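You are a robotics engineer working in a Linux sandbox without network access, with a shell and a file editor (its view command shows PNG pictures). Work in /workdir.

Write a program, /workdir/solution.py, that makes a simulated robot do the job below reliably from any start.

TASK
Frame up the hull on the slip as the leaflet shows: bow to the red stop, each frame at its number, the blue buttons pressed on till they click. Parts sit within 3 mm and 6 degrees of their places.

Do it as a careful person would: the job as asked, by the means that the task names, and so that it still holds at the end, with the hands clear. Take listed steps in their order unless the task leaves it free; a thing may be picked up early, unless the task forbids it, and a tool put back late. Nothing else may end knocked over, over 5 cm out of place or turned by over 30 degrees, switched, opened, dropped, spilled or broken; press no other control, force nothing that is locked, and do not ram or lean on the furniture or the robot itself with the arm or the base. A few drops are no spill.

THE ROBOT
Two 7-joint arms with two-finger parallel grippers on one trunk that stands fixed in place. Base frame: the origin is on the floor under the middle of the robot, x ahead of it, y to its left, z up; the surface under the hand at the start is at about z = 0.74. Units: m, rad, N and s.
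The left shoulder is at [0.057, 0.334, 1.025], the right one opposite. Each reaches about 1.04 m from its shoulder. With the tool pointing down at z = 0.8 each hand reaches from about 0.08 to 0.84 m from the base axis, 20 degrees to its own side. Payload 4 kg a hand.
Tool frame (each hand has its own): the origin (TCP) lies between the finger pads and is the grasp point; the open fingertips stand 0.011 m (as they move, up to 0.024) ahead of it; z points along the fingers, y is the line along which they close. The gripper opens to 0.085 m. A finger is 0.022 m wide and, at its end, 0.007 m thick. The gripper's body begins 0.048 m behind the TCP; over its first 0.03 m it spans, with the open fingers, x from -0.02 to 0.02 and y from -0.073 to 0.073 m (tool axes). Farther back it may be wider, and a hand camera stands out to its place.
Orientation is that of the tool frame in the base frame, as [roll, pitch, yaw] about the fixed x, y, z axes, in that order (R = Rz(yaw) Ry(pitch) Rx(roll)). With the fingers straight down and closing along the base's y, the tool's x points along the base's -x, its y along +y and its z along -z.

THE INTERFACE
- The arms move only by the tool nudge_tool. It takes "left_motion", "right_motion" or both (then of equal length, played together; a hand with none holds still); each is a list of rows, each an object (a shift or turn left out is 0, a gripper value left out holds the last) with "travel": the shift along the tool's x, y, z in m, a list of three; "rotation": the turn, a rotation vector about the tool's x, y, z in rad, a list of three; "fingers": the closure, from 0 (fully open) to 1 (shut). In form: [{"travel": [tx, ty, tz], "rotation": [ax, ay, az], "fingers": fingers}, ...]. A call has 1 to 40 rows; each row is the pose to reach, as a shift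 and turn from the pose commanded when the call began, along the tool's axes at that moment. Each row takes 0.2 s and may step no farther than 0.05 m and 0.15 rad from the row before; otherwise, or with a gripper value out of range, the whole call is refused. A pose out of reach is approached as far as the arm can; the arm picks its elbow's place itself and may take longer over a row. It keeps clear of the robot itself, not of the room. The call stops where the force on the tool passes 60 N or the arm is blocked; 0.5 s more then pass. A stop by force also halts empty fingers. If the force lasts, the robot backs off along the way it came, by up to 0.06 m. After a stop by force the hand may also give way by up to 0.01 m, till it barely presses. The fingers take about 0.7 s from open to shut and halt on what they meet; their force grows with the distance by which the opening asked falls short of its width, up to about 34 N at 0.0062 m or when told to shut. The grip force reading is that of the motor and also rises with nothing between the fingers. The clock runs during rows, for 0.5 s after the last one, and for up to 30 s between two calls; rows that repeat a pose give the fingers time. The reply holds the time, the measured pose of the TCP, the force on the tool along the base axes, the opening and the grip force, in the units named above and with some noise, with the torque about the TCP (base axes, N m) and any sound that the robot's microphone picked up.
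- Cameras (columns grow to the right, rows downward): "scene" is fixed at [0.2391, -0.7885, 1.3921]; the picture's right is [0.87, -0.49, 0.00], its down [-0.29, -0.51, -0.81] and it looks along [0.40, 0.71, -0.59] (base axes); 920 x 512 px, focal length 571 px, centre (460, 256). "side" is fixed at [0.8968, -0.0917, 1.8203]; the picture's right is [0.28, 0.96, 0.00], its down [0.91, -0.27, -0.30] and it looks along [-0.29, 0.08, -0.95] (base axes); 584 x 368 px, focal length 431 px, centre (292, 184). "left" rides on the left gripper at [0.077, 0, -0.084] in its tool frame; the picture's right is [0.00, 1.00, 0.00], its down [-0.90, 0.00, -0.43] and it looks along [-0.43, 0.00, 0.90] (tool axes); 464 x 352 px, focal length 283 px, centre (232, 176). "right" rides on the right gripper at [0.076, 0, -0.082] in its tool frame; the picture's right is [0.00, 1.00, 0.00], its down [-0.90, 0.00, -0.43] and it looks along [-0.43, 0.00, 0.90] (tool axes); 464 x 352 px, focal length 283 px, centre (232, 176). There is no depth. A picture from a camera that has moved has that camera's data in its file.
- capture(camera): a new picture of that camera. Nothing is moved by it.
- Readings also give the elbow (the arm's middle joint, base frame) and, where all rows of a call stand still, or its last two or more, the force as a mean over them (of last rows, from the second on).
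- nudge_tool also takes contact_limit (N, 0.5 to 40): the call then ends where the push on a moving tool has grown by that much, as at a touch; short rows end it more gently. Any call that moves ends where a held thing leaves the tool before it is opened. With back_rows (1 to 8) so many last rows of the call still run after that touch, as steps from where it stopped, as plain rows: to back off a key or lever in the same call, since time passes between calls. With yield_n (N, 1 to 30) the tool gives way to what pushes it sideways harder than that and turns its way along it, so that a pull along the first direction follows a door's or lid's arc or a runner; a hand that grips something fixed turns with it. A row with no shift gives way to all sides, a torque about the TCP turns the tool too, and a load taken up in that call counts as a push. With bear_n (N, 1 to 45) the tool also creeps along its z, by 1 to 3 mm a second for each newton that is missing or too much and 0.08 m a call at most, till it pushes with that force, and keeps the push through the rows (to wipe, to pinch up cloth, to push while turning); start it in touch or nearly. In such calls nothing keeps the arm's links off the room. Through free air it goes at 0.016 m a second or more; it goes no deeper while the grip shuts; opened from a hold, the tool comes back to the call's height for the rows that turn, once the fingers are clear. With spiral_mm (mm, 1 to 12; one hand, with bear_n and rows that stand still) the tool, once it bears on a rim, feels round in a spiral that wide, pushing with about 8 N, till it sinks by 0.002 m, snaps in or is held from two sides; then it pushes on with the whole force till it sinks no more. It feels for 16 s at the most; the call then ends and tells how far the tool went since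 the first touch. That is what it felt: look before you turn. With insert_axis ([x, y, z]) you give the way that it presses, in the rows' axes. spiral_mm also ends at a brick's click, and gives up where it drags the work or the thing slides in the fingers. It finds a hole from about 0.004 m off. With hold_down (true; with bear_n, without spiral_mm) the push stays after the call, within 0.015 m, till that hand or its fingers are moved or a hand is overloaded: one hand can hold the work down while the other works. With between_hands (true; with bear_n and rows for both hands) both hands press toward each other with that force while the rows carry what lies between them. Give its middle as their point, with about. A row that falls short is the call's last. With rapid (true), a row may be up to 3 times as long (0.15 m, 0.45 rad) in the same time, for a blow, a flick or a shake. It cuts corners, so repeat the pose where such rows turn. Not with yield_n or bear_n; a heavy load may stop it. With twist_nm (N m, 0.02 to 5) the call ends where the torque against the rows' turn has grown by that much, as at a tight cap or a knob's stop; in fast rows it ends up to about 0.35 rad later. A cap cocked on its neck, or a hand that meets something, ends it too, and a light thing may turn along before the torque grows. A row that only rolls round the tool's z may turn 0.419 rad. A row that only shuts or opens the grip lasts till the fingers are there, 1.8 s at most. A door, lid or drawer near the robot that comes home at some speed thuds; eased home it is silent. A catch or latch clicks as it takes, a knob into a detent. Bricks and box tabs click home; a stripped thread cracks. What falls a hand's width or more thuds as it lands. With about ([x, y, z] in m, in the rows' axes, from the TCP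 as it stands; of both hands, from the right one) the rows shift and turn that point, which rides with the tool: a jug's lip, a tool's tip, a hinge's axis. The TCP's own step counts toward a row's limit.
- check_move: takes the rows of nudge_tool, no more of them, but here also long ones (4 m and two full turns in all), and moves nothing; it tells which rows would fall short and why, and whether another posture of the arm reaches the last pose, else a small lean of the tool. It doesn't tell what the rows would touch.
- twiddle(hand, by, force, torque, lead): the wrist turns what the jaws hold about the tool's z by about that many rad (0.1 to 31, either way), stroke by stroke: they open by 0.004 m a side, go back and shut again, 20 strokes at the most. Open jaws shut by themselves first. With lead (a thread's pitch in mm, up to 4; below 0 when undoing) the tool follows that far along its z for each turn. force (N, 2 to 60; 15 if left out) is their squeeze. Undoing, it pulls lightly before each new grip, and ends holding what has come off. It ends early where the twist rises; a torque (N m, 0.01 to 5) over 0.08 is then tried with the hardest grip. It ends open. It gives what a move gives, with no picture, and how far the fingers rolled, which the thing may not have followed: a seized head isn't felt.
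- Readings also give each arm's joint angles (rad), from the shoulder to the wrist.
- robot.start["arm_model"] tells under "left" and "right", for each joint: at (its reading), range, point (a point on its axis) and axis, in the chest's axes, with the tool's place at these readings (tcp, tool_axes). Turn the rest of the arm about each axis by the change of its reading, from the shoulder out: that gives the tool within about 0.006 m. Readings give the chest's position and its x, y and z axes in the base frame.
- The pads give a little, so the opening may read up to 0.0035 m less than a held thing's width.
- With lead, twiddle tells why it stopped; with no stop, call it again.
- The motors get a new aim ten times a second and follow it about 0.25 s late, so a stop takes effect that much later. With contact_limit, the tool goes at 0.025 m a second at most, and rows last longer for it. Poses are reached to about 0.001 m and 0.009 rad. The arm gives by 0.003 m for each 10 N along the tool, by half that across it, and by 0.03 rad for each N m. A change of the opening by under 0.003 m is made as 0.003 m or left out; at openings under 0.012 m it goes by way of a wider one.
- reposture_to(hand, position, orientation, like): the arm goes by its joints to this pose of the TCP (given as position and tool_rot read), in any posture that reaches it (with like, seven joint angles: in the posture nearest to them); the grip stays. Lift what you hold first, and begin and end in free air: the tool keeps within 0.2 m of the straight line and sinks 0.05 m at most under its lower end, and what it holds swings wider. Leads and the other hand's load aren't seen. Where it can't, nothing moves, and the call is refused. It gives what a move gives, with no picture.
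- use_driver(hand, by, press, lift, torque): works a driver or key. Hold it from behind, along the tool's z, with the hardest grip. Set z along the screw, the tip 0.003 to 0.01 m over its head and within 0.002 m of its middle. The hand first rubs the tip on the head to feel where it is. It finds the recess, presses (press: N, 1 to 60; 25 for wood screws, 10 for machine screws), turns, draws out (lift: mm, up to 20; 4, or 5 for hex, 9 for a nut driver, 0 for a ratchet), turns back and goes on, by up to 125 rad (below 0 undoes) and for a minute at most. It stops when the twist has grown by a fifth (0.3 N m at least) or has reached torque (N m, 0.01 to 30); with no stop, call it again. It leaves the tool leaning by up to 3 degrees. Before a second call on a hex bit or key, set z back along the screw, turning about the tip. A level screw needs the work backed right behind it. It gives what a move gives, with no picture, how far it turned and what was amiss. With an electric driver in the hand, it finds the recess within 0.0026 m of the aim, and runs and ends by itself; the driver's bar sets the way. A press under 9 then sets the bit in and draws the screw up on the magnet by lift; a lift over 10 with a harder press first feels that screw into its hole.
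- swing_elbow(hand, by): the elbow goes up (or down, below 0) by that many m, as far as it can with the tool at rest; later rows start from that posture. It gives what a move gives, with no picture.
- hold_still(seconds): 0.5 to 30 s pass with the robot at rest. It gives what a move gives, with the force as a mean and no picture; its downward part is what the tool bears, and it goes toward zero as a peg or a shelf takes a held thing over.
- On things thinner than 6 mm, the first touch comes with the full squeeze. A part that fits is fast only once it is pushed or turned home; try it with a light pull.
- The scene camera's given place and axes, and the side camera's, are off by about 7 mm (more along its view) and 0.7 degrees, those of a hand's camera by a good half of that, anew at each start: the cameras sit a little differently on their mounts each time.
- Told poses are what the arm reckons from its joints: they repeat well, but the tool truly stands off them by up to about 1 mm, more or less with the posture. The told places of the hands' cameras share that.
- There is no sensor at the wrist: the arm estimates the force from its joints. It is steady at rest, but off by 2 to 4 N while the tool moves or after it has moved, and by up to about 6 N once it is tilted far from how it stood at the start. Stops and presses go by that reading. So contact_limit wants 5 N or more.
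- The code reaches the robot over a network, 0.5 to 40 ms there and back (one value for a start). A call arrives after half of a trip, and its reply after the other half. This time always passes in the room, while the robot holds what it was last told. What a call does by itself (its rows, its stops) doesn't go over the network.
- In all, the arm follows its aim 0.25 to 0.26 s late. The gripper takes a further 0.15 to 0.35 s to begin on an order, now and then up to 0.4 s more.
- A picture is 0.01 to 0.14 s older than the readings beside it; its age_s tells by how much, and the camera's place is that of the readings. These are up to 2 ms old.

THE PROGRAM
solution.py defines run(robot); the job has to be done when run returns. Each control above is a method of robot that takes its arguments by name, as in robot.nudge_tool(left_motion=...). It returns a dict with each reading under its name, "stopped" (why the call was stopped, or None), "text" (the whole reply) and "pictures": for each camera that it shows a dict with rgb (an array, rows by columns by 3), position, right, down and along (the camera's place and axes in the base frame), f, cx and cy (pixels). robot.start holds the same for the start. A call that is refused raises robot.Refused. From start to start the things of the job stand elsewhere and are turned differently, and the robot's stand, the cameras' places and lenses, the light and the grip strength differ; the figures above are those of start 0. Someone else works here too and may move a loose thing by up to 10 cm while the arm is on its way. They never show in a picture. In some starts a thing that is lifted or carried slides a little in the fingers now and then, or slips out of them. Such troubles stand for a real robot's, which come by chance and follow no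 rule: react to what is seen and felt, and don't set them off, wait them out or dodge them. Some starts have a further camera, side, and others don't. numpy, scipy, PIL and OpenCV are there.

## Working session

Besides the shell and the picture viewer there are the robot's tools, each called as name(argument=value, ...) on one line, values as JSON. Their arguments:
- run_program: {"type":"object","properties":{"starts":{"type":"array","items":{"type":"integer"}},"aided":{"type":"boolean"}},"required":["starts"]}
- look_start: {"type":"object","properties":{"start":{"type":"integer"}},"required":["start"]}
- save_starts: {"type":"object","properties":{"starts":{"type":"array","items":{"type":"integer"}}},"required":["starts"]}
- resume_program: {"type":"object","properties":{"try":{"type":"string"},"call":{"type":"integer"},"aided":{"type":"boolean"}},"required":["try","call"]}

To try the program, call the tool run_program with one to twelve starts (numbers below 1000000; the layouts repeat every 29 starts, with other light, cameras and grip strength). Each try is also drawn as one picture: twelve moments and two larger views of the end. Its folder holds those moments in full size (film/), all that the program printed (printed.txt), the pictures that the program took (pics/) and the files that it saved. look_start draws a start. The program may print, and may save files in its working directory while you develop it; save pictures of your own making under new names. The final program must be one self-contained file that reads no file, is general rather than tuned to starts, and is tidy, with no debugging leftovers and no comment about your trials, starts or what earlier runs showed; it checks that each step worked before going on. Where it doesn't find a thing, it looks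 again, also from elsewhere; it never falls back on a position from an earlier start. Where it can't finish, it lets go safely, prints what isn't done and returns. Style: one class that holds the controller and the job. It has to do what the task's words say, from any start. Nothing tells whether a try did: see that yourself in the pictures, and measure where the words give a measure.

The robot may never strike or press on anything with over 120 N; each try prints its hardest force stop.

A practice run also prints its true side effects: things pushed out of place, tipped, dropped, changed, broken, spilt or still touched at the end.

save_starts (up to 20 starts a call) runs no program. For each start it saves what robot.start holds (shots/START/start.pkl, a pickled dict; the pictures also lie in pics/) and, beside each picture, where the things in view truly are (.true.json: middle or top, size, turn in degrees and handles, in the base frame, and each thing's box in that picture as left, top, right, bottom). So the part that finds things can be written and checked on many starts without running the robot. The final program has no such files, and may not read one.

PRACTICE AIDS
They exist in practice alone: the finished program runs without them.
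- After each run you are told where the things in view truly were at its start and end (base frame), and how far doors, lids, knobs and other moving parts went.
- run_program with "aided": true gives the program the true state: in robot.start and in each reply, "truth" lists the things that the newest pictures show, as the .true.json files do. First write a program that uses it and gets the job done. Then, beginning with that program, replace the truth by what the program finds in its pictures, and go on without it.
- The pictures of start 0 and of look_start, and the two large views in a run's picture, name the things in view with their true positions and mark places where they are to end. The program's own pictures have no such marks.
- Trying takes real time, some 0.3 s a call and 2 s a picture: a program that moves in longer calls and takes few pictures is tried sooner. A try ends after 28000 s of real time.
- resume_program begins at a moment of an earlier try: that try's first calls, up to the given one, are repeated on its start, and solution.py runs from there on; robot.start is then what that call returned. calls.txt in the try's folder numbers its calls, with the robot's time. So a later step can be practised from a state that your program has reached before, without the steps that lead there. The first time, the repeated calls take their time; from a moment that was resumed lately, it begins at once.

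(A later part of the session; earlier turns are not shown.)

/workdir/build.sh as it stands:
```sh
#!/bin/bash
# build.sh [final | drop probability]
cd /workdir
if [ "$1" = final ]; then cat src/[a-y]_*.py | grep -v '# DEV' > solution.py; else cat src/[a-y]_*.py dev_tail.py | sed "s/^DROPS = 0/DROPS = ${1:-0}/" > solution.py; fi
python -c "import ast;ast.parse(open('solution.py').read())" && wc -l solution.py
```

```bash
cd /workdir && sed -n 1470,1880p solution.py
```

```text
    def find_tumbled(self, views, shape, spot):
        """Rated finds of a plate near that spot, however it lies. One that lies or stands squarely is the likelier,
        and so is a deck that shows its hatch."""
        for view in views:
            claim(view, self.sightings([view], self.things()))
        found, slack = [], 3 * MM / shape.radius / DEG
        for T in tumbled(views, shape, spot + (-0.13, -0.13, -0.03), spot + (0.13, 0.13, 0.11), 32):
            trial = supposed(shape, T)
            self.fit(views, trial, 3, slack, 12, 3, 5)
            found.append((self.fit(views, trial, 1, 1, 5, 1, 2, ends=0.3) - self.doubt(trial), trial))
            for level in (self.level, self.level - MAT_THICKNESS * MM):
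                square = supposed(shape, resting(shape, levelled(trial.T), level, self.middle(trial)))
                if np.abs(apply(square.T, shape.corners) - apply(trial.T, shape.corners))[:, 2].max() < 5 * MM:
                    share = self.fit(views, square, 1.5, 1, 6, 0.4, 0.1, ends=0.3)
                    found.append((share - self.doubt(square) + 0.04, square))
        hatch = 0.12 * (len(shape.solids) > 1)
        return [(share + hatch * (trial.T[2, 2] > 0), trial) for share, trial in found if not self.is_taken(trial)]

    def doubt(self, thing):
        """What speaks against a find: it is sunk in the mat or hangs beside it, or it was sought there in vain."""
        middle, height = self.middle(thing), lowest([(thing.shape, thing.T)]) - self.level
        if self.on_mat(apply(thing.T, thing.shape.corners), 0).all():
            unlikely = height < -3.5 * MM
        else:
            unlikely = height > -5.5 * MM and not self.on_mat(middle, 0)
        return 0.06 * (self.sought_in_vain(thing.shape, middle) + unlikely)

    def sought_in_vain(self, shape, middle):
        return sum(one is shape and np.linalg.norm(place - middle) < 0.03 for one, place in self.doubtful)

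    def is_taken(self, trial):
        """Whether a known part is there."""
        for part in self.parts:
            if part.T is not None:
                shared = within(part.shape, apply(inverse(self.where(part)) @ trial.T, trial.shape.wire), MM).mean()
                alike = 0.5 < part.shape.radius / trial.shape.radius < 2 and part is not self.keel
                if shared > 0.35 or alike and np.linalg.norm(self.middle(part) - self.middle(trial)) < 0.008:
                    return True
        return False

    def find_parts(self, views, bar=SEEN):
        self.bare |= green_map(views, self.level)
        for stray in (False, False, True):
            for kind in ("keel", "aft deck", "fore deck", "frame", "stringer"):
                group = [part for part in self.parts if part.kind == kind and part.T is None]
                if group:
                    self.find_kind(views, group, stray, bar)
        self.find_buttons(views, self.parts[-2:])

    def first_survey(self):
        start = [make_view(picture) for picture in self.robot.start["pictures"].values()]
        for view in start:
            view.chain = [inverse(view.told)]
        self.find_mat(start, [])
        for round_ in range(4):
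            views = self.overview(round_)
            self.find_mat(views, start)
            if self.find_slip(views):
                views = self.calibrate(views)
                self.find_leaflet(views + start)
                return self.find_parts(views)
        raise RuntimeError("the slip was not found")

    def find_mat(self, views, farther_views):
        middle = middle_of_mat(views, self.level)
        if middle is not None:
            self.mat.T = pose(middle)
        self.find_leaflet(views + farther_views)

    def find_leaflet(self, views):
        """Finds the leaflet, which leans on the table behind the mat."""
        self.leaflet.T = leaflet_pose(views, self.mat.T @ pose(np.array([MAT_HALF[0] + 60, 0, -MAT_THICKNESS]) * MM))

    def survey(self, views, bar):
        """Finds the slip and the loose parts afresh."""
        for view in views:
            claim(view, [])
        if self.fit(views, self.slip, 2, 0.5, 5, 0.05, 0.002) < SEEN:
            self.find_slip(views[-4:])
        for part in self.parts:
            if part.holder is None:
                self.forget(part)
        self.find_parts(views, bar)

    def seek(self, part, spot):
        """Looks from all sides for a part that has fallen or been moved near that spot.
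        Returns the rated finds of a plate."""
        spot, views = np.r_[spot[:2], self.level + 0.02], []
        for hand in sorted(HANDS, key=lambda hand: -side_of(hand) * spot[1]):
            if len(views) < 4:
                tools = [self.viewpoint(hand, spot, azimuth, 32, 0.32) for azimuth in (120, 60, 0, -60, -120, 180)]
                views += self.look_from(hand, [self.within_reach(hand, tool) for tool in tools[::side_of(hand)]])
        self.bare |= green_map(views, self.level)
        if views and part.kind == "button":
            self.find_buttons(views, [part], range(-4, 120, 8))
        return self.find_tumbled(views, part.shape, spot) if views and part.kind != "button" else []

    def locate(self, part):
        """Looks for a part near where it was last, all over the table, and ever farther around.
        The longer that takes, the less sure a find has to be."""
        views, found = [], [(0, None)]
        for round_, shift in enumerate((0 * X, 0.18 * Y, -0.18 * Y, 0.12 * X)):
            bar = SURE + (SEEN - SURE) * round_ / 3
            if part.T is None and part.near is not None:
                found += self.seek(part, part.near + shift)
                share, best = max(found, key=lambda one: one[0])
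                if share > bar:
                    part.T = best.T
            if not self.choose(part):
                views += self.overview(round_)
                self.survey(views, bar)
            if self.choose(part):
                return
        raise RuntimeError("it was not found")

    def choose(self, part):
        """Lets a part change places with one of its shape that is easier to get; tells whether its place is known."""
        for twin in self.parts:
            if twin is not part and twin.shape is part.shape and twin.T is not None and twin.holder is None:
                if part.T is None or self.risk(part) > max(self.risk(twin), RISKY):
                    (part.T, part.near, part.tried), (twin.T, twin.near, twin.tried) = (
                        (one.T, one.near, one.tried) for one in (twin, part))
        return part.T is not None

    def confirm(self, part, share):
        if share < 0.8 * SEEN:
            self.doubtful.append((part.shape, self.middle(part)))
            self.lose(part, "it is not where it was")

    def examine(self, button):
        """Looks at a button from close by: whether it stands or lies, and which end has the hole."""
        middle = self.middle(button)
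        hand = "left" if middle[1] > 0 else "right"
        tools = [self.viewpoint(hand, middle, azimuth, 45, 0.22) for azimuth in (0, 70, -70, 125, -125, 35, -35)]
        views = list(itertools.islice(self.look_from(hand, tools), 3))
        if not views:
            self.confirm(button, 0)
        spots = np.vstack([self.blue_spots(view, middle[2]) for view in views])
        spots = spots[np.linalg.norm(spots - middle, axis=1) < 0.018]
        middle, found = np.median(spots, axis=0) if len(spots) else middle, []
        for turn in [np.eye(4), *(pose(turn=yaw * DEG * Z) @ pose(turn=90 * DEG * X) for yaw in range(0, 180, 45))]:
            button.T, button.holder = pose(middle) @ turn @ pose(-BUTTON.middle), None
            self.fit(views, button, 4, 15, 14, 5, 0.2)
            found.append((self.fit(views, button, 1.5, 5, 6, 1.5, 0.2), button.T))
        share, button.T = max(found, key=lambda one: one[0])
        shares = [self.fit([view], supposed(BUTTON, button.T), 0.3, 1, 3, 0.3, 0.1) for view in views]
        self.confirm(button, max([share, *sorted(shares)[-2:-1]]))
        ends = [(*darkness_of_end(view, button.T, end), end) for view in views for end in (0, BUTTON_HEIGHT * MM)]
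        _, darkness, height = max(ends)
        if (darkness > 0.3) != (height == 0):
            button.T = button.T @ turned(np.pi * X, BUTTON.middle)

    def identify(self, part, views):
        """Makes sure by its outline that this is the frame that it was taken for."""
        place, part.T, part.holder = self.where(part), None, None
        rivals = [frame for frame in self.parts if frame.kind == "frame" and frame.holder is None]
        shares = [self.fit(views, supposed(frame.shape, place), 2, 0.5, 5, 0.3, 0.1) for frame in rivals]
        best = rivals[np.argmax(np.add(shares, [0.03 * (frame is part) for frame in rivals]))]
        part.T, best.T = best.T, place
        if best is not part:
            raise RuntimeError(f"that was {best.name}")

    # ------------------------------------------------------------ planning

    def holds(self, part, at, grasps=None, hands=HANDS, slant=0.4):
        """The ways in which an arm can hold the part at that pose and rise from there, with how awkward each is.
        The line along which the fingers close may rise by that slant."""
        found, parked = [], {hand: posture(self.arms[hand], self.parking(hand)) for hand in HANDS}
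        for twin, grasp in itertools.product(part.shape.twins, part.grasps if grasps is None else grasps):
            tool = at @ twin @ grasp.T
            if tool[2, 2] > -0.45 or abs(tool[2, 1]) > slant:
                continue
            above = self.aloft(tool, hand_bodies(tool, 0) + [(part.shape, at)])
            for hand in hands:
                low = posture(self.arms[hand], tool)
                high = None if low is None else posture(self.arms[hand], above)
                if high is not None and self.arms_apart(hand, high, parked[other(hand)]) > ARM_WIDTH + 0.06:
                    cost = max(strain(low), strain(high)) + 2 * np.arccos(min(-tool[2, 2], 1)) + 3 * abs(tool[2, 1])
                    found.append(Record(hand=hand, grasp=grasp, twin=twin, at=at, tool=tool, joints=low, cost=cost,
                                        room={}))
        return found

    def over_floor(self, bodies):
        points = wire_of(bodies)
        return (points[:, 2] > self.floor(points) - 0.8 * MM).all()

    def has_room(self, part, hold, gap, gone=()):
        """Whether the hand, opened so far, can come down to the part, if those other parts are gone."""
        if gap not in hold.room:
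            hold.room[gap] = (self.over_floor(hand_bodies(hold.tool, gap))
                              and not clash(approach(hold.tool, gap), self.obstacles(part, *gone), 1.5 * MM))
        return hold.room[gap]

    def bare_around(self, part):
        """Over the grid: where the mat is bare, as seen or because the part lies right on it."""
        wire = apply(self.where(part), part.shape.wire)
        return self.bare | footprint([wire[wire[:, 2] < self.level + 0.007]])

    def clutter(self, points, bare):
        """About how many of the points are as low as the parts' stands, and over a piece of mat that is not bare."""
        points = points[(points[:, 2] < self.level + STAND_HEIGHT * MM) & self.on_mat(points, -5 * MM)]
        return np.sum(1 - at_grid(cv2.blur(np.float32(bare), (3, 3)), points))

    def takes(self, part, rescues, gone=()):
        """The holds that have room to take the part. Clutter under the fingers and a failed try are risks."""
        found, bare = self.holds(part, self.where(part), rescues + part.grasps, slant=0.75), self.bare_around(part)
        found = [take for take in found if self.has_room(part, take, take.grasp.opening, gone)]
        for take in found:
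            again = sum(np.abs(take.tool - tool).max() < 0.02 for tool in part.tried)
            beside = sum(np.linalg.norm((take.tool - tool)[:3, 3]) < 0.012 for tool in part.tried)
            clutter = self.clutter(apply(take.tool, gripper_shape(take.grasp.opening).wire), bare)
            take.risk = np.log1p(clutter) + 2 * again + 0.6 * beside
            take.cost += take.grasp.cost + take.risk
        return found

    def risk(self, part):
        return min((take.risk for take in self.takes(part, part.rescues)), default=np.inf)

    def pairs(self, part, takes, puts):
        """The pairs of holds by which one hand can take the part and put it, the easiest first."""
        def cost(pair):
            return pair[0].cost + 1.2 * pair[1].cost + 0.15 * np.abs(pair[0].joints - pair[1].joints).max()

        for take, put in sorted(matching(takes, puts), key=cost):
            if self.has_room(part, take, take.grasp.opening) and self.has_room(part, put, put.grasp.width + RELEASE):
                yield take, put

    def plan_handover(self, part, takes, puts):
        """How one hand can take a plate and offer it to the other one in a grasp that seats it: the take,
        the offering hand's pose, the part's twin that the other hand holds, and that hand's put."""
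        puts = [put for put in puts if self.has_room(part, put, put.grasp.width + RELEASE)]
        ways, refused = [], set()
        for take, put, twin in itertools.product(takes, puts, part.shape.twins):
            cosine = take.grasp.T[:3, 2] @ (twin @ put.grasp.T)[:3, 2]
            if take.hand != put.hand and -0.7 < cosine < 0.4:
                ways.append((take.cost + put.cost + put.grasp.cost + abs(cosine), take, put, twin))
        for _, take, put, twin in sorted(ways, key=lambda way: way[0]):
            giver, taker, key = take.grasp.T, twin @ put.grasp.T, (id(take.grasp), id(put.grasp), id(twin), take.hand)
            if key in refused:
                continue
            refused.add(key)
            line = [taker @ pose(-distance * Z) for distance in (0, 0.03, 0.09)]
            giving = hand_bodies(giver, take.grasp.opening)
            if any(clash(hand_bodies(tool, put.grasp.opening), giving, 4 * MM) for tool in line):
                continue
            up, left = -unit(giver[:3, 2] + taker[:3, 2]), side_of(take.hand) * unit(taker[:3, 2] - giver[:3, 2])
            meeting, offers = pose_from_axes((giver + taker)[:3, 3] / 2, np.cross(left, up), left, up), []
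            for x, yaw in itertools.product((0.45, 0.58), range(-60, 61, 30)):
                at = pose([x, 0, self.level + 0.22], yaw * DEG * Z) @ inverse(meeting)
                joints = [posture(self.arms[put.hand], at @ tool) for tool in line]
                joints.append(posture(self.arms[take.hand], at @ giver))
                if all(one is not None for one in joints):
                    offers.append((sum(map(strain, joints)) + abs(yaw) / 60, at @ giver))
            if offers:
                return take, min(offers, key=lambda one: one[0])[1], twin, put
        return None

    def room(self, part):
        """Over the grid: how far (up to 12 cells) it is to the nearest other thing, clutter or edge of the table."""
        taken = footprint([wire_of([body]) for body in self.obstacles(part)])
        free = (self.bare_around(part) | ~self.on_mat(GRID, 0)) * self.on_table(GRID) * (1 - taken)
        return cv2.distanceTransform(free.astype(np.uint8), cv2.DIST_L2, 3).clip(0, 12)

    def blocker(self, part):
        """A loose part that has to go before this one can be taken safely, or None. None that it lies on."""
        def bears(one):
            touching = clash([(part.shape, part.T)], [(one.shape, one.T)], 2 * MM)
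            return touching and self.middle(one)[2] < self.middle(part)[2]

        loose = [one for one in self.parts if one is not part and one.T is not None and one.holder is None]
        loose = [one for one in loose if not bears(one) and self.takes(one, [])]
        ways = []
        for take in self.takes(part, part.rescues, loose):
            hand = approach(take.tool, take.grasp.opening)
            blockers = [one for one in loose if clash(hand, [(one.shape, one.T)], 1.5 * MM)]
            if blockers and take.risk < RISKY:
                ways.append((take.cost + 3 * len(blockers), blockers[0]))
        return min(ways, key=lambda way: way[0], default=(0, None))[1]

    def shifts(self, part):
        """The shifts by which a plate can be pushed without running into anything, the shortest first."""
        bodies, bare = self.obstacles(part) + [(MAT, self.mat.T)], self.bare_around(part)
        wire = apply(part.T, part.shape.wire)

        def overlaps(shift):
            inner = [within(shape, apply(inverse(T), wire + shift + 2 * MM * Z), 0).sum() for shape, T in bodies]
            return np.array([*inner, self.clutter(wire[wire[:, 2] < self.level + 0.007] + shift, bare) // 2])

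        ways, allowed = list(COMPASS), overlaps(0 * X) + 10 * (overlaps(0 * X) > 0)
        for distance in np.arange(0.01, 0.27, 0.01):
            ways = [way for way in ways if (overlaps(distance * way) <= allowed).all()
                    and self.on_table(self.middle(part) + (distance + 0.03) * way)]
            yield from (distance * way for way in ways)

    def slides(self, part):
        """The shifts that bring a lying plate to where fingers have room at its edges, the shortest first."""
        obstacles, bare = self.obstacles(part), self.bare_around(part)
        flat = resting(part.shape, levelled(part.T), self.floor(self.middle(part)), self.middle(part))
        holds = [(flat @ twin @ grasp.T, grasp) for twin in part.shape.twins for grasp in part.rescues]
        holds = [(tool, grasp.opening) for tool, grasp in holds if tool[2, 2] < -0.99 and grasp.cost < 1.5]

        def will_do(tool, gap):
            bodies = hand_bodies(tool, gap)
            return (self.over_floor(bodies) and self.clutter(wire_of(bodies[:1]), bare) < 1
                    and not clash(bodies, obstacles, 6 * MM) and self.hand_for([tool, raised(tool, CLEARANCE)]))

        for shift in self.shifts(part) if abs((part.T @ part.shape.solids[0].axes)[2, 2]) > 0.8 else ():
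            drop = self.floor(self.middle(part) + shift) - self.floor(self.middle(part))
            if any(will_do(pose(shift + drop * Z) @ tool, gap) for tool, gap in holds):
                yield shift

    def shoves(self, part):
        """The shifts that bring a plate farthest into the open, the best first."""
        room, wire = self.room(part), apply(part.T, part.shape.wire)
        shifts = [max(np.linalg.norm(shift), 0.03) * unit(shift) for shift in self.shifts(part)]
        return sorted(shifts, key=lambda shift: 5 * np.linalg.norm(shift) - at_grid(room, wire + shift).mean())

    def hand_for(self, tools):
        """A hand that reaches all of these poses, or None."""
        hands = sorted(HANDS, key=lambda hand: -side_of(hand) * tools[0][1, 3])
        return next((hand for hand in hands if all(posture(self.arms[hand], tool) is not None for tool in tools)), None)

    def pushers(self, part, shift):
        """Poses from which the back of the shut fingers meets a plate's rim squarely, upright or leaning for reach."""
        wire, way = apply(part.T, part.shape.wire), unit(shift)
        faces = [pose(turn=turn * DEG * Z)[:3, :3] @ way for turn in sorted(range(-30, 31, 5), key=abs)]
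        for lean, aside in itertools.product((0, 25), (0, -12, 12, -24, 24)):
            tip = self.middle(part) + aside * MM * np.cross(Z, way)
            rim = wire[np.abs((wire - tip) @ np.cross(Z, way)) < 0.011]
            if len(rim) == 0:
                continue
            face = max(faces, key=lambda face: np.sum(rim @ face < np.min(rim @ face) + MM))
            rim = rim[rim @ face < np.min(rim @ face) + 3 * MM]
            tip = tip + ((rim[0] - tip) @ face - 0.018) / (way @ face) * way
            floor = self.floor(np.linspace(tip - 0.012 * way, tip + shift + 0.025 * way)).max()
            for depth, side in itertools.product((3, -1), (90, -90)):
                height = max(rim[:, 2].min() - depth * MM, floor + 0.4 * MM)
                tool = pose(tip, -lean * DEG * Y) @ upright_tool(fingertip(0) * Z, heading(face) / DEG + side)
                if height < rim[:, 2].max() - 2 * MM:
                    yield raised(tool, height - lowest(hand_bodies(tool, 0)))

    def plan_push(self, part, shifts):
        """For the first of the shifts that can be made: the hand, the pose that it starts from, and its stroke."""
        bare, obstacles = self.bare_around(part), self.obstacles(part)
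        for shift in shifts:
            stroke = shift + 0.016 * unit(shift)
            for tool in self.pushers(part, shift):
                tools = [tool, *between(tool, pose(stroke) @ tool, 0.008)]
                if (not any(np.linalg.norm((tool - tried)[:3, 3]) < 5 * MM for tried in part.tried)
                        and not clash(approach(tool, 0), [(part.shape, part.T), *obstacles], 1.5 * MM)
                        and all(self.clutter(wire_of(hand[:1]), bare) < 1 and not clash(hand, obstacles, 1.5 * MM)
                                for hand in (hand_bodies(one, 0) for one in tools))):
                    hand = self.hand_for([tool, tools[-1], raised(tool, CLEARANCE)])
                    if hand:
                        return hand, tool, stroke
        return None

    def free_places(self, part, turn):
        """Poses in which the part, turned so, rests on bare mat with room around it; near ones first."""
        clear = cv2.erode(self.bare, np.ones((11, 11), np.uint8))
        spots = GRID[::10, ::10][clear[::10, ::10] > 0]
        spots = spots[self.on_mat(spots, -0.04)]
        near = (self.middle(part) + self.mat.T[:3, 3]) / 2
        for spot in sorted(spots, key=lambda spot: np.linalg.norm(spot - near)):
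            for yaw in range(0, 360, 30):
                at = pose(spot, yaw * DEG * Z) @ resting(part.shape, turn, self.level)
                if at_grid(clear, apply(at, part.shape.wire)).all():
                    if not clash([(part.shape, at)], self.obstacles(part), 0.03):
                        yield at

    def plan_set_down(self, part, takes, puts):
        """How to take the part and set it down so that it can be seated from there, or else be turned on."""
        takes = [take for take in takes if any(take.grasp is grasp for grasp in part.grasps)]
        grasps, found, spare = distinct(take.grasp for take in takes), [], None
        for turn in (0 * X, 90 * DEG * X) if part.kind == "button" else (0 * X,):
            for at in itertools.islice(self.free_places(part, turn), 120 if takes else 0):
                first = next(self.pairs(part, takes, self.holds(part, at, grasps)), None)
                second = first and next(self.pairs(part, self.holds(part, at), puts), None)
                spare = first or spare
                if second:
                    found.append((sum(hold.cost for hold in (*first, *second)), first))
                if len(found) == 6:
                    break
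            if found:
                return min(found, key=lambda one: one[0])[1]
        return spare

    def watching_poses(self, hand, part):
        """Tool poses from which the free hand's camera sees the held part well, the best first."""
        at, covers = self.where(part), hand_bodies(self.tool(other(hand)), self.gap(other(hand))) + self.obstacles()
        target, points = self.middle(part) - part.depth / 3 * Z, apply(at, part.shape.points[::5])
        rated = []
        for azimuth, slant, distance in itertools.product(range(0, 360, 20), (55, 42), (0.27, 0.34)):
            camera = vantage(target, azimuth, slant, distance)
            facing = abs(at[:3, 1] @ camera[:3, 2]) if part.kind in ("keel", "frame", "stringer") else 0.7
            tool = camera @ inverse(self.mounts[hand].T)
            joints = posture(self.arms[hand], tool)
            if joints is None or facing < 0.3:
                continue
            if self.arms_apart(hand, joints, self.joints(other(hand))) > ARM_WIDTH + 0.06:
                hidden = np.any([blocked(shape, T, points, camera[:3, 3]) for shape, T in covers], axis=0).mean()
                effort = strain(joints) - side_of(hand) * np.sin(azimuth * DEG)
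                rated.append((3 * hidden - min(facing, 0.7) + 3 * distance + 0.3 * effort, tool))
        return [tool for _, tool in sorted(rated, key=lambda one: one[0])]

    def watch(self, hand, part):
        """Brings the free hand to where it sees the held part and stays clear of the other hand's way up and down."""
        workers = [raised(self.tool(other(hand)), height) for height in (-0.08, -0.04, 0, 0.04)]
        ways = [body for worker in workers for body in self.carried(other(hand), worker)]
        for tool in self.watching_poses(hand, part):
            if not clash(hand_bodies(tool, OPEN), ways, 0.03) and self.can_travel(hand, tool):
```

```bash
cd /workdir && sed -n 1880,2293p solution.py
```

```text
            if not clash(hand_bodies(tool, OPEN), ways, 0.03) and self.can_travel(hand, tool):
                self.travel(hand, tool)
                self.fingers(hand, OPEN)
                return True
        return False

    # ------------------------------------------------------------ taking, handing over and setting down

    def find_again(self, part, views):
        """Fits a part that is about to be taken to close views of it."""
        unsure = (3, 3) if "deck" in part.kind else (1.5, 0.2 if part.kind == "button" else 0.7)
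        share = self.fit(views, part, 4, 10 if part.kind == "button" else 2, 12, *unsure)
        self.confirm(part, share)

    def grip(self, hand, part, grasp):
        """Shuts the fingers on the part, which the pads then centre and square."""
        self.fingers(hand, 0)
        if not grasp.width - min(0.1 * grasp.width + 2.6 * MM, 6 * MM) < self.gap(hand) < 1.15 * grasp.width + 1 * MM:
            self.fingers(hand, grasp.opening)
            return False
        self.give(part, hand)
        centred = inverse(grasp.T)
        shift, turn = (part.T - centred)[:3, 3], turn_of(part.T @ grasp.T)
        part.T, part.grasp = pose(shift * (1, 0, 1)) @ turned(turn * Y, centred[:3, 3]) @ centred, grasp
        return True

    def take(self, part, take):
        hand, grasp = take.hand, take.grasp
        part.T = part.T @ take.twin
        part.tried.append(take.tool)
        above = self.aloft(take.tool, hand_bodies(take.tool, 0))
        views = list(self.look_from(hand, [above @ pose(0.09 * Y), above @ pose(-0.09 * Y), above]))
        if np.linalg.norm((self.tool(hand) - above)[:3, 3]) > 0.01:
            raise RuntimeError(f"the {hand} arm cannot get over it")
        self.find_again(part, views)
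        if part.kind == "frame":
            self.identify(part, views)
        self.fingers(hand, grasp.opening)
        top = apply(self.where(part), part.shape.corners)[:, 2].max()
        clear = top + 8 * MM - lowest(hand_bodies(self.where(part) @ grasp.T, grasp.opening))
        if self.move(hand, backed_off(self.where(part) @ grasp.T, clear), guard=8):
            self.lose(part, "something is in the way over it")
        self.find_again(part, [*views[-2:], self.look(hand)])
        tool = self.where(part) @ grasp.T
        self.settle(hand, backed_off(tool, clear))
        if self.move(hand, tool, guard=7, step=4 * MM) and self.tool(hand)[2, 3] > tool[2, 3] + 2.5 * MM:
            self.move(hand, backed_off(self.tool(hand), clear), step=0.015)
            raise RuntimeError("the fingers met something beside it")
        part.taken_from = self.where(part)
        if not self.grip(hand, part, grasp):
            self.confirm(part, 0)
        self.move(hand, raised(self.tool(hand), 0.02), step=5 * MM)

    def hand_over(self, part, offer, twin, put):
        giver, taker, grasp = part.holder, put.hand, put.grasp
        self.travel(giver, offer)
        view = self.look(giver)
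        self.find_in_hand(part, [view], [], [], 6)
        part.T = part.T @ twin
        self.fingers(taker, grasp.opening)
        self.travel(taker, self.where(part) @ grasp.T @ pose(-0.09 * Z))
        try:
            self.move(taker, self.where(part) @ grasp.T @ pose(-0.035 * Z), guard=8)
            self.find_in_hand(part, [self.look(giver), self.look(taker)], [], [], 1)
            self.settle(taker, self.where(part) @ grasp.T @ pose(-0.035 * Z))
            own = part.grasp
            if self.move(taker, self.where(part) @ grasp.T, guard=6, step=4 * MM) or not self.grip(taker, part, grasp):
                raise RuntimeError("the other hand did not get it")
            self.fingers(giver, own.opening)
        finally:
            for hand in HANDS:
                if part.holder != hand:
                    self.move(hand, self.tool(hand) @ pose(-0.09 * Z), step=0.015)
        self.park(giver)

    def push(self, part, hand, tool, stroke):
        """Pushes a plate along with the shut fingers. It may turn on the way, so it has to be sought afterwards."""
        part.tried.append(tool)
        self.park(other(hand))
        self.travel(hand, self.aloft(tool, hand_bodies(tool, 0)))
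        self.fingers(hand, 0)
        if not self.move(hand, raised(tool, 0.012), guard=8):
            if self.move(hand, tool, guard=5, step=2 * MM):
                self.move(hand, raised(self.tool(hand), 2 * MM))
            self.move(hand, pose(stroke) @ self.tool(hand), guard=9, step=5 * MM)
            self.move(hand, pose(-6 * MM * unit(stroke)) @ self.tool(hand))
        self.forget(part)
        part.near = part.near + 0.6 * stroke
        self.rise(hand)

    def lay_down(self, part):
        """Lets a held plate go, as flat as the grasp allows, on the widest piece of bare mat."""
        hand, normal = part.holder, (part.T @ part.shape.solids[0].axes)[:3, 2]
        lean = max((pose(turn=roll * DEG * X) for roll in range(-40, 41, 10)), key=lambda T: abs(T[2, :3] @ normal))
        room, ways = self.room(part) * self.on_mat(GRID, -0.03), []
        spots = GRID[::5, ::5].reshape(-1, 3)[np.argsort(-room[::5, ::5].ravel())[:30]]
        for spot, azimuth in itertools.product(spots, range(0, 360, 30)):
            tool = upright_tool(0 * X, azimuth) @ lean
            tool = pose(spot - apply(tool @ part.T, part.shape.middle) * (1, 1, 0)) @ tool
            tool = raised(tool, self.level + MM - lowest(self.carried(hand, tool)))
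            ways.append((-at_grid(room, apply(tool @ part.T, part.shape.wire)).clip(0, 8).mean(), tool))
        for _, tool in sorted(ways, key=lambda way: way[0]):
            bodies = self.carried(hand, tool)
            if not clash(bodies, self.obstacles(), 0.01):
                if all(posture(self.arms[hand], one) is not None for one in (tool, self.aloft(tool, bodies))):
                    self.set_down(part, tool @ part.T)
                    return self.forget(part)
        raise RuntimeError("there is no room to lay it down")

    def set_down(self, part, at):
        hand, tool = part.holder, at @ inverse(part.T)
        self.park(other(hand))
        self.travel(hand, self.aloft(tool, self.carried(hand, tool)))
        self.move(hand, raised(tool, 0.012), guard=6)
        self.move(hand, raised(tool, -1.5 * MM), guard=5, step=2 * MM)
        self.give(part, None)
        self.fingers(hand, part.grasp.opening)
        self.move(hand, backed_off(self.tool(hand), 0.03), step=0.01)
        self.rise(hand)

    def put_away(self, part):
        """Sets a held part down on bare mat, upright if the grasp allows, or else on its side."""
        grasp = Record(**{**vars(part.grasp), "T": inverse(part.T)})
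        for turn in (0 * X, 90 * DEG * X, np.pi * X) if part.kind == "button" else (0 * X,):
            for at in itertools.islice(self.free_places(part, turn), 120):
                for put in sorted(self.holds(part, at, [grasp], [part.holder]), key=lambda put: put.cost):
                    if self.has_room(part, put, grasp.opening):
                        return self.set_down(part, at @ put.twin)
        return self.set_down(part, part.taken_from) if part.kind == "button" else self.lay_down(part)

    # ------------------------------------------------------------ seating

    def measure_hull(self, views, hull):
        """Fits the slip, and the hull's lean in it, to these sightings. Returns the unknowns of that fit."""
        for lost in (False, True):
            unknowns = [loosen(self.slip, (1.5, 1.5, 0.7), (0.002, 0.002, 0.3))]
            unknowns += [loosen(view.tool, 0.8, 0.2) for view in views[1:]]
            if self.keel.seated:
                unknowns.append(loosen(self.keel, (0.05, 0.01, 0.005), (1.5, 0.002, 0.005)))
            search(hull, unknowns, 8)
            refine(hull, unknowns)
            if support(hull) > 0.8 * SEEN:
                return unknowns
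            if lost or self.fit(views, self.slip, 10, 3, 25, 0.5, 0.01) < SEEN and not self.find_slip(views):
                raise RuntimeError("the slip is not where it was")

    def find_in_hand(self, part, views, hull, unknowns, roll=0.5):
        """Fits a part that may have slid between the pads, or turned out of their plane by that roll (degrees),
        together with the sightings of the hull and their unknowns. Tells how well the best view bears it out."""
        seen, believed = self.sightings(views, [part]), part.T
        closing, fits = np.abs(part.T[1, :3]) * (part.holder in HANDS), []
        for scale, reach in ((1, 14), (3, 30)):
            part.T = believed
            search(seen, [loosen(part, scale * (3 - 2.8 * closing), scale * (roll + 3 * closing))], reach)
            refine(hull + seen, [part, *unknowns])
            share = max(support([one]) for one in seen)
            fits.append((share - 0.04 * (scale - 1), share, part.T))
            if share > SEEN:
                break
        _, share, part.T = max(fits, key=lambda one: one[0])
        return share

    def find_ends(self, stringer, views):
        """Shifts a stringer lengthwise if its ends clearly fit the views better elsewhere."""
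        seen, believed, fits = self.sightings(views, [stringer]), stringer.T, []
        for shift in range(-32, 33, 8):
            stringer.T = believed @ pose(shift * MM * X)
            search(seen, [loosen(stringer, (3, 0.3, 0.7), 0.3)], 8)
            ends = refine(seen, [stringer])
            rating = support(seen) + 0.3 * ends
            fits.append((rating - 0.06, stringer.T) if shift else (rating, believed))
        stringer.T = max(fits, key=lambda one: one[0])[1]

    def observe(self, part, hand, watching):
        """Measures the hull and the part, in the hand or just let go, with the hand's camera and the watching one."""
        views = [self.look(hand)] + ([self.look(other(hand))] if watching else [])
        hull = self.sightings(views, [thing for thing in self.hull() if thing is not part])
        share = self.find_in_hand(part, views, hull, self.measure_hull(views, hull))
        if part.kind == "stringer" and part.holder == hand and watching:
            self.find_ends(part, views)
        return share

    def misfit(self, part):
        """How far the part's middle is from its seat, and by what angle it is turned from it."""
        at, seat = self.where(part), self.goal(part)
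        shift = np.linalg.norm(apply(at, part.shape.middle) - apply(seat, part.shape.middle))
        if part.kind == "button":
            return shift, np.arccos(np.clip(at[:3, 2] @ seat[:3, 2], -1, 1))
        turns = [offset(seat @ twin, at)[3:] for twin in part.shape.twins]
        return shift, min(np.linalg.norm(turn * (0.4 if part.kind == "stringer" else 1, 1, 1)) for turn in turns)

    def lean(self):
        return abs(offset(self.keel.seat, self.keel.T)[3])

    def stand_up(self, hand):
        """Rights the hull, which can lean in its groove, by the part that the hand still holds."""
        lean, leaning = self.lean(), self.where(self.keel)
        self.keel.T = pose(self.keel.T[:3, 3], heading(self.keel.T[:, 0]) * Z)
        if lean > 0.7 * DEG:
            self.move(hand, self.where(self.keel) @ inverse(leaning) @ self.tool(hand), guard=10, step=1 * MM)

    def press(self, hand, clicks):
        """Presses ever harder, by the spring of the arm, till there is a click."""
        for depth in (5, 9, 13, 17):
            if self.clicks == clicks:
                levels = [*range(1, depth + 1), depth, depth, depth / 2, 0]
                self.follow(hand, [raised(self.tool(hand), -level * MM) for level in levels])
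        return self.clicks > clicks

    def insert(self, part, twin, watching):
        """Lowers the held part into its seat by sight and by feel. If it catches, lifts it and looks again.
        If that is of no use, or it has slid so far that the fingers have no room, puts it away for a new grasp."""
        hand, clicks = part.holder, self.clicks
        for shift in ((0, 0), (0, 0), (0.9, 0), (-0.9, 0), (0, 0.9), (0, -0.9)):
            self.observe(part, hand, watching)
            tool = pose(self.slip.T[:3, :2] @ shift * MM) @ self.goal(part) @ twin @ inverse(part.T)
            if clash(hand_bodies(tool, self.gap(hand)), self.obstacles(), -0.7 * MM):
                break
            self.settle(hand, raised(tool, part.depth + HOVER))
            self.settle(hand, raised(tool, part.depth + 4 * MM))
            self.move(hand, raised(tool, -1.5 * MM), guard=8, step=2 * MM)
            short = self.tool(hand)[2, 3] - tool[2, 3]
            if short < 4.5 * MM and self.press(hand, clicks) if part.kind == "button" else short < 2 * MM:
                return
            self.move(hand, raised(self.tool(hand), part.depth + HOVER - short), step=5 * MM)
        self.withdraw(part, "it does not go in")

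    def withdraw(self, part, why):
        self.clear_hands()
        self.put_away(part)
        self.lose(part, why)

    def seat(self, part):
        """Carries the held part to its place, seats it, lets go and looks whether it sits."""
        hand, grasp = part.holder, Record(**{**vars(part.grasp), "T": inverse(part.T)})
        puts = self.holds(part, self.goal(part), [grasp], [hand])
        puts.sort(key=lambda put: put.cost + 0.15 * np.abs(put.joints - self.joints(hand)).max())
        put = next((put for put in puts if self.has_room(part, put, grasp.width + RELEASE / 2)), None)
        if put is None:
            return self.put_away(part)
        self.travel(hand, self.aloft(put.tool, self.carried(hand, put.tool)))
        part.offered = True
        if self.move(hand, raised(put.tool, part.depth + HOVER), guard=8):
            self.withdraw(part, "something is in the way over the hull")
        watching = self.watch(other(hand), part)
        self.insert(part, put.twin, watching)
        if part.kind == "button":
            self.observe(part, hand, watching)
        self.give(part, "slip" if part is self.keel else "keel")
        self.stand_up(hand)
        self.fingers(hand, grasp.width + RELEASE)
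        self.move(hand, raised(self.tool(hand), 0.06), step=0.015)
        self.fingers(hand, 0.06)
        share = self.observe(part, hand, watching)
        shift, turn = self.misfit(part)
        part.seated = part.kind == "button" or share > SEEN and shift < 2.6 * MM and turn < 5 * DEG
        if part.seated:
            play = offset(part.seat, part.T @ inverse(put.twin))
            slack, yaw = np.clip(play[:3], -0.6 * MM, 0.6 * MM) * (1, 1, 0), play[5] * (part.kind == "frame")
            part.T = part.seat @ pose(slack, yaw * Z)
        self.park(other(hand))

    # ------------------------------------------------------------ the job

    def make_room(self, part, takes):
        """Pushes a plate clear, or takes away what stands by a part that is hard to get. Tells whether it did."""
        plate = part.kind != "button"
        push = plate and self.plan_push(part, itertools.islice(self.slides(part), 60))
        blocker = None if push else self.blocker(part)
        if blocker:
            self.take(blocker, min(self.takes(blocker, []), key=lambda take: take.cost))
            self.put_away(blocker)
            return True
        if plate and not push and all(take.risk > 2 * RISKY for take in takes):
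            push = self.plan_push(part, self.shoves(part))
        if push:
            self.push(part, *push)
        return bool(push)

    def fetch(self, part):
        """Takes the part in a grasp that can seat it; if there is none, moves it to where there is one.
        If it has been offered to the hull before, the hull is checked first."""
        self.locate(part)
        if part.offered:
            part.offered = False
            self.check_seats()
        if part.kind == "button":
            self.examine(part)
        takes, puts = self.takes(part, []), self.holds(part, self.goal(part))
        direct = next(self.pairs(part, takes, puts), None)
        if direct:
            return self.take(part, direct[0])
        takes = self.takes(part, part.rescues)
        if all(take.risk > RISKY for take in takes) and self.make_room(part, takes):
            return
        if not takes:
            self.lose(part, "no hand can get at it")
        takes = [take for take in takes if take.risk < RISKY + min(one.risk for one in takes)]
        pinches = distinct(take.grasp for take in takes if take.grasp.width == PLY * MM)
        direct = next(self.pairs(part, takes, self.holds(part, self.goal(part), pinches)), None)
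        if direct:
            return self.take(part, direct[0])
        handover = None if part.kind == "button" else self.plan_handover(part, takes, puts)
        if handover:
            self.take(part, handover[0])
            return self.hand_over(part, *handover[1:])
        detour = self.plan_set_down(part, takes, puts)
        if detour:
            self.take(part, detour[0])
            return self.set_down(part, detour[1].at @ detour[1].twin)
        self.take(part, min(takes, key=lambda take: take.cost))

    def clear_hands(self):
        for step in (self.rise, self.park):
            for hand in sorted(HANDS, key=lambda hand: len(self.held(hand))):
                self.attempt(step, hand)

    def attempt(self, step, *arguments):
        """Runs a step and tells whether it got to its end."""
        try:
            step(*arguments)
        except (RuntimeError, ValueError, IndexError, cv2.error, self.robot.Refused) as trouble:
            print(" ".join([step.__name__, *(getattr(one, "name", one) for one in arguments)]) + f": {trouble}")
            return False
        return True

    def fit_in(self, part):
        for held in self.held("left") + self.held("right"):
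            if held is not part:
                self.put_away(held)
        if part.holder not in HANDS:
            self.fetch(part)
        if part.holder in HANDS:
            self.seat(part)

    def straighten(self, part):
        """Takes hold of a seated part to right the hull by it."""
        holds = sorted(self.holds(part, self.where(part)), key=lambda hold: hold.cost)
        hold = next((hold for hold in holds if self.has_room(part, hold, hold.grasp.opening)), None)
        if hold is None:
            raise RuntimeError("no hand can get at it")
        self.park(other(hold.hand))
        self.travel(hold.hand, self.aloft(hold.tool, hand_bodies(hold.tool, 0)))
        self.fingers(hold.hand, hold.grasp.opening)
        self.settle(hold.hand, raised(hold.tool, 0.025))
        if not self.move(hold.hand, hold.tool, guard=7, step=4 * MM):
            self.fingers(hold.hand, 0)
            self.stand_up(hold.hand)
            self.fingers(hold.hand, hold.grasp.opening)
        self.rise(hold.hand)

    def view_hull(self):
        """Pictures of the hull from several sides; they also tell how it stands."""
        views = []
        for hand in HANDS:
            spot = apply(self.slip.T, KEEL.middle) + 0.05 * side_of(hand) * Y
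            azimuths = side_of(hand) * np.array([60, 0, 120, 90, 30])
            tools = [self.viewpoint(hand, spot, azimuth, 52, 0.3) for azimuth in azimuths]
            views += itertools.islice(self.look_from(hand, tools), 2)
        seen = self.sightings(views, self.hull())
        self.measure_hull(views, seen)
        return views

    def check_seats(self):
        """Makes sure that the seated parts which nothing holds down are still in their seats."""
        seated = [part for part in self.parts if part.seated]
        views = self.view_hull() if seated else []
        for k, part in enumerate(seated):
            later = [(one.shape, self.where(one)) for one in seated[k + 1:]]
            if part.kind != "button" and not clash([(part.shape, raised(self.where(part), 8 * MM))], later, 0):
                seat, share = part.T, self.fit(views, part, 1, 1.5, 5)
                part.T, part.seated = seat, share > 0.6 * SEEN or len(views) < 3
                if not part.seated:
                    self.lose(part, f"{part.name} has come out of its seat")

    def inspect(self):
        """Looks the finished hull over and rights it if it leans."""
        for _ in range(3):
            self.view_hull()
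            if self.lean() < 1.2 * DEG:
                return
            self.straighten(next(part for part in self.parts if part.kind == "aft deck"))
        raise RuntimeError("the hull still leans")

    def work(self, step, *arguments):
        """Runs a step and tells whether it worked; after a trouble the hands are cleared."""
        worked = self.attempt(step, *arguments)
        if not worked:
            self.clear_hands()
        return worked

    def unseated(self):
        return [part for part in self.parts if not part.seated]

    def assemble(self):
        """Works on the first part that is not seated, till all are seated or one has had all its tries."""
        while self.unseated() and self.unseated()[0].tries < TRIES:
            part = self.unseated()[0]
            part.tries += 1
            self.work(self.fit_in, part)
        return not self.unseated()

    def build(self):
        surveyed = any(self.work(self.first_survey) for _ in range(TRIES))
        done = surveyed and self.assemble() and self.attempt(self.inspect)
        for part in self.held("left") + self.held("right"):
            self.attempt(self.put_away, part)
        self.clear_hands()
        missing = [part.name for part in self.unseated()] or ["the last check"]
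        print("The hull is framed up." if done else "Not done: " + ", ".join(missing))


def run(robot):
    Shipwright(robot).build()
```

```bash
cd /workdir && cp -r src tmp/src_v6 && for f in src/[c-g]_*.py; do head -2 $f | cat -A | cut -c1-40; done; for f in src/[c-g]_*.py; do sed -i '1i\\' $f; done; ./build.sh final && python lint.py && python - <<'E'
import re
s=open('/workdir/solution.py').read()
for m in re.finditer(r'(\n+)# -{20}',s): print(len(m.group(1)),end=' ')
print(); print([w for w in ('truth','DEV','pickle','open(','trial run','start 0') if w in s])
E
cp solution.py tmp/final_a.py
```

```text
$
# --------------------------------------
$
# --------------------------------------
$
# --------------------------------------
$
# --------------------------------------
$
# --------------------------------------
2298 solution.py
unused function run
unused global run
missing attributes set()
3 3 3 3 3 3 3 
[]
```

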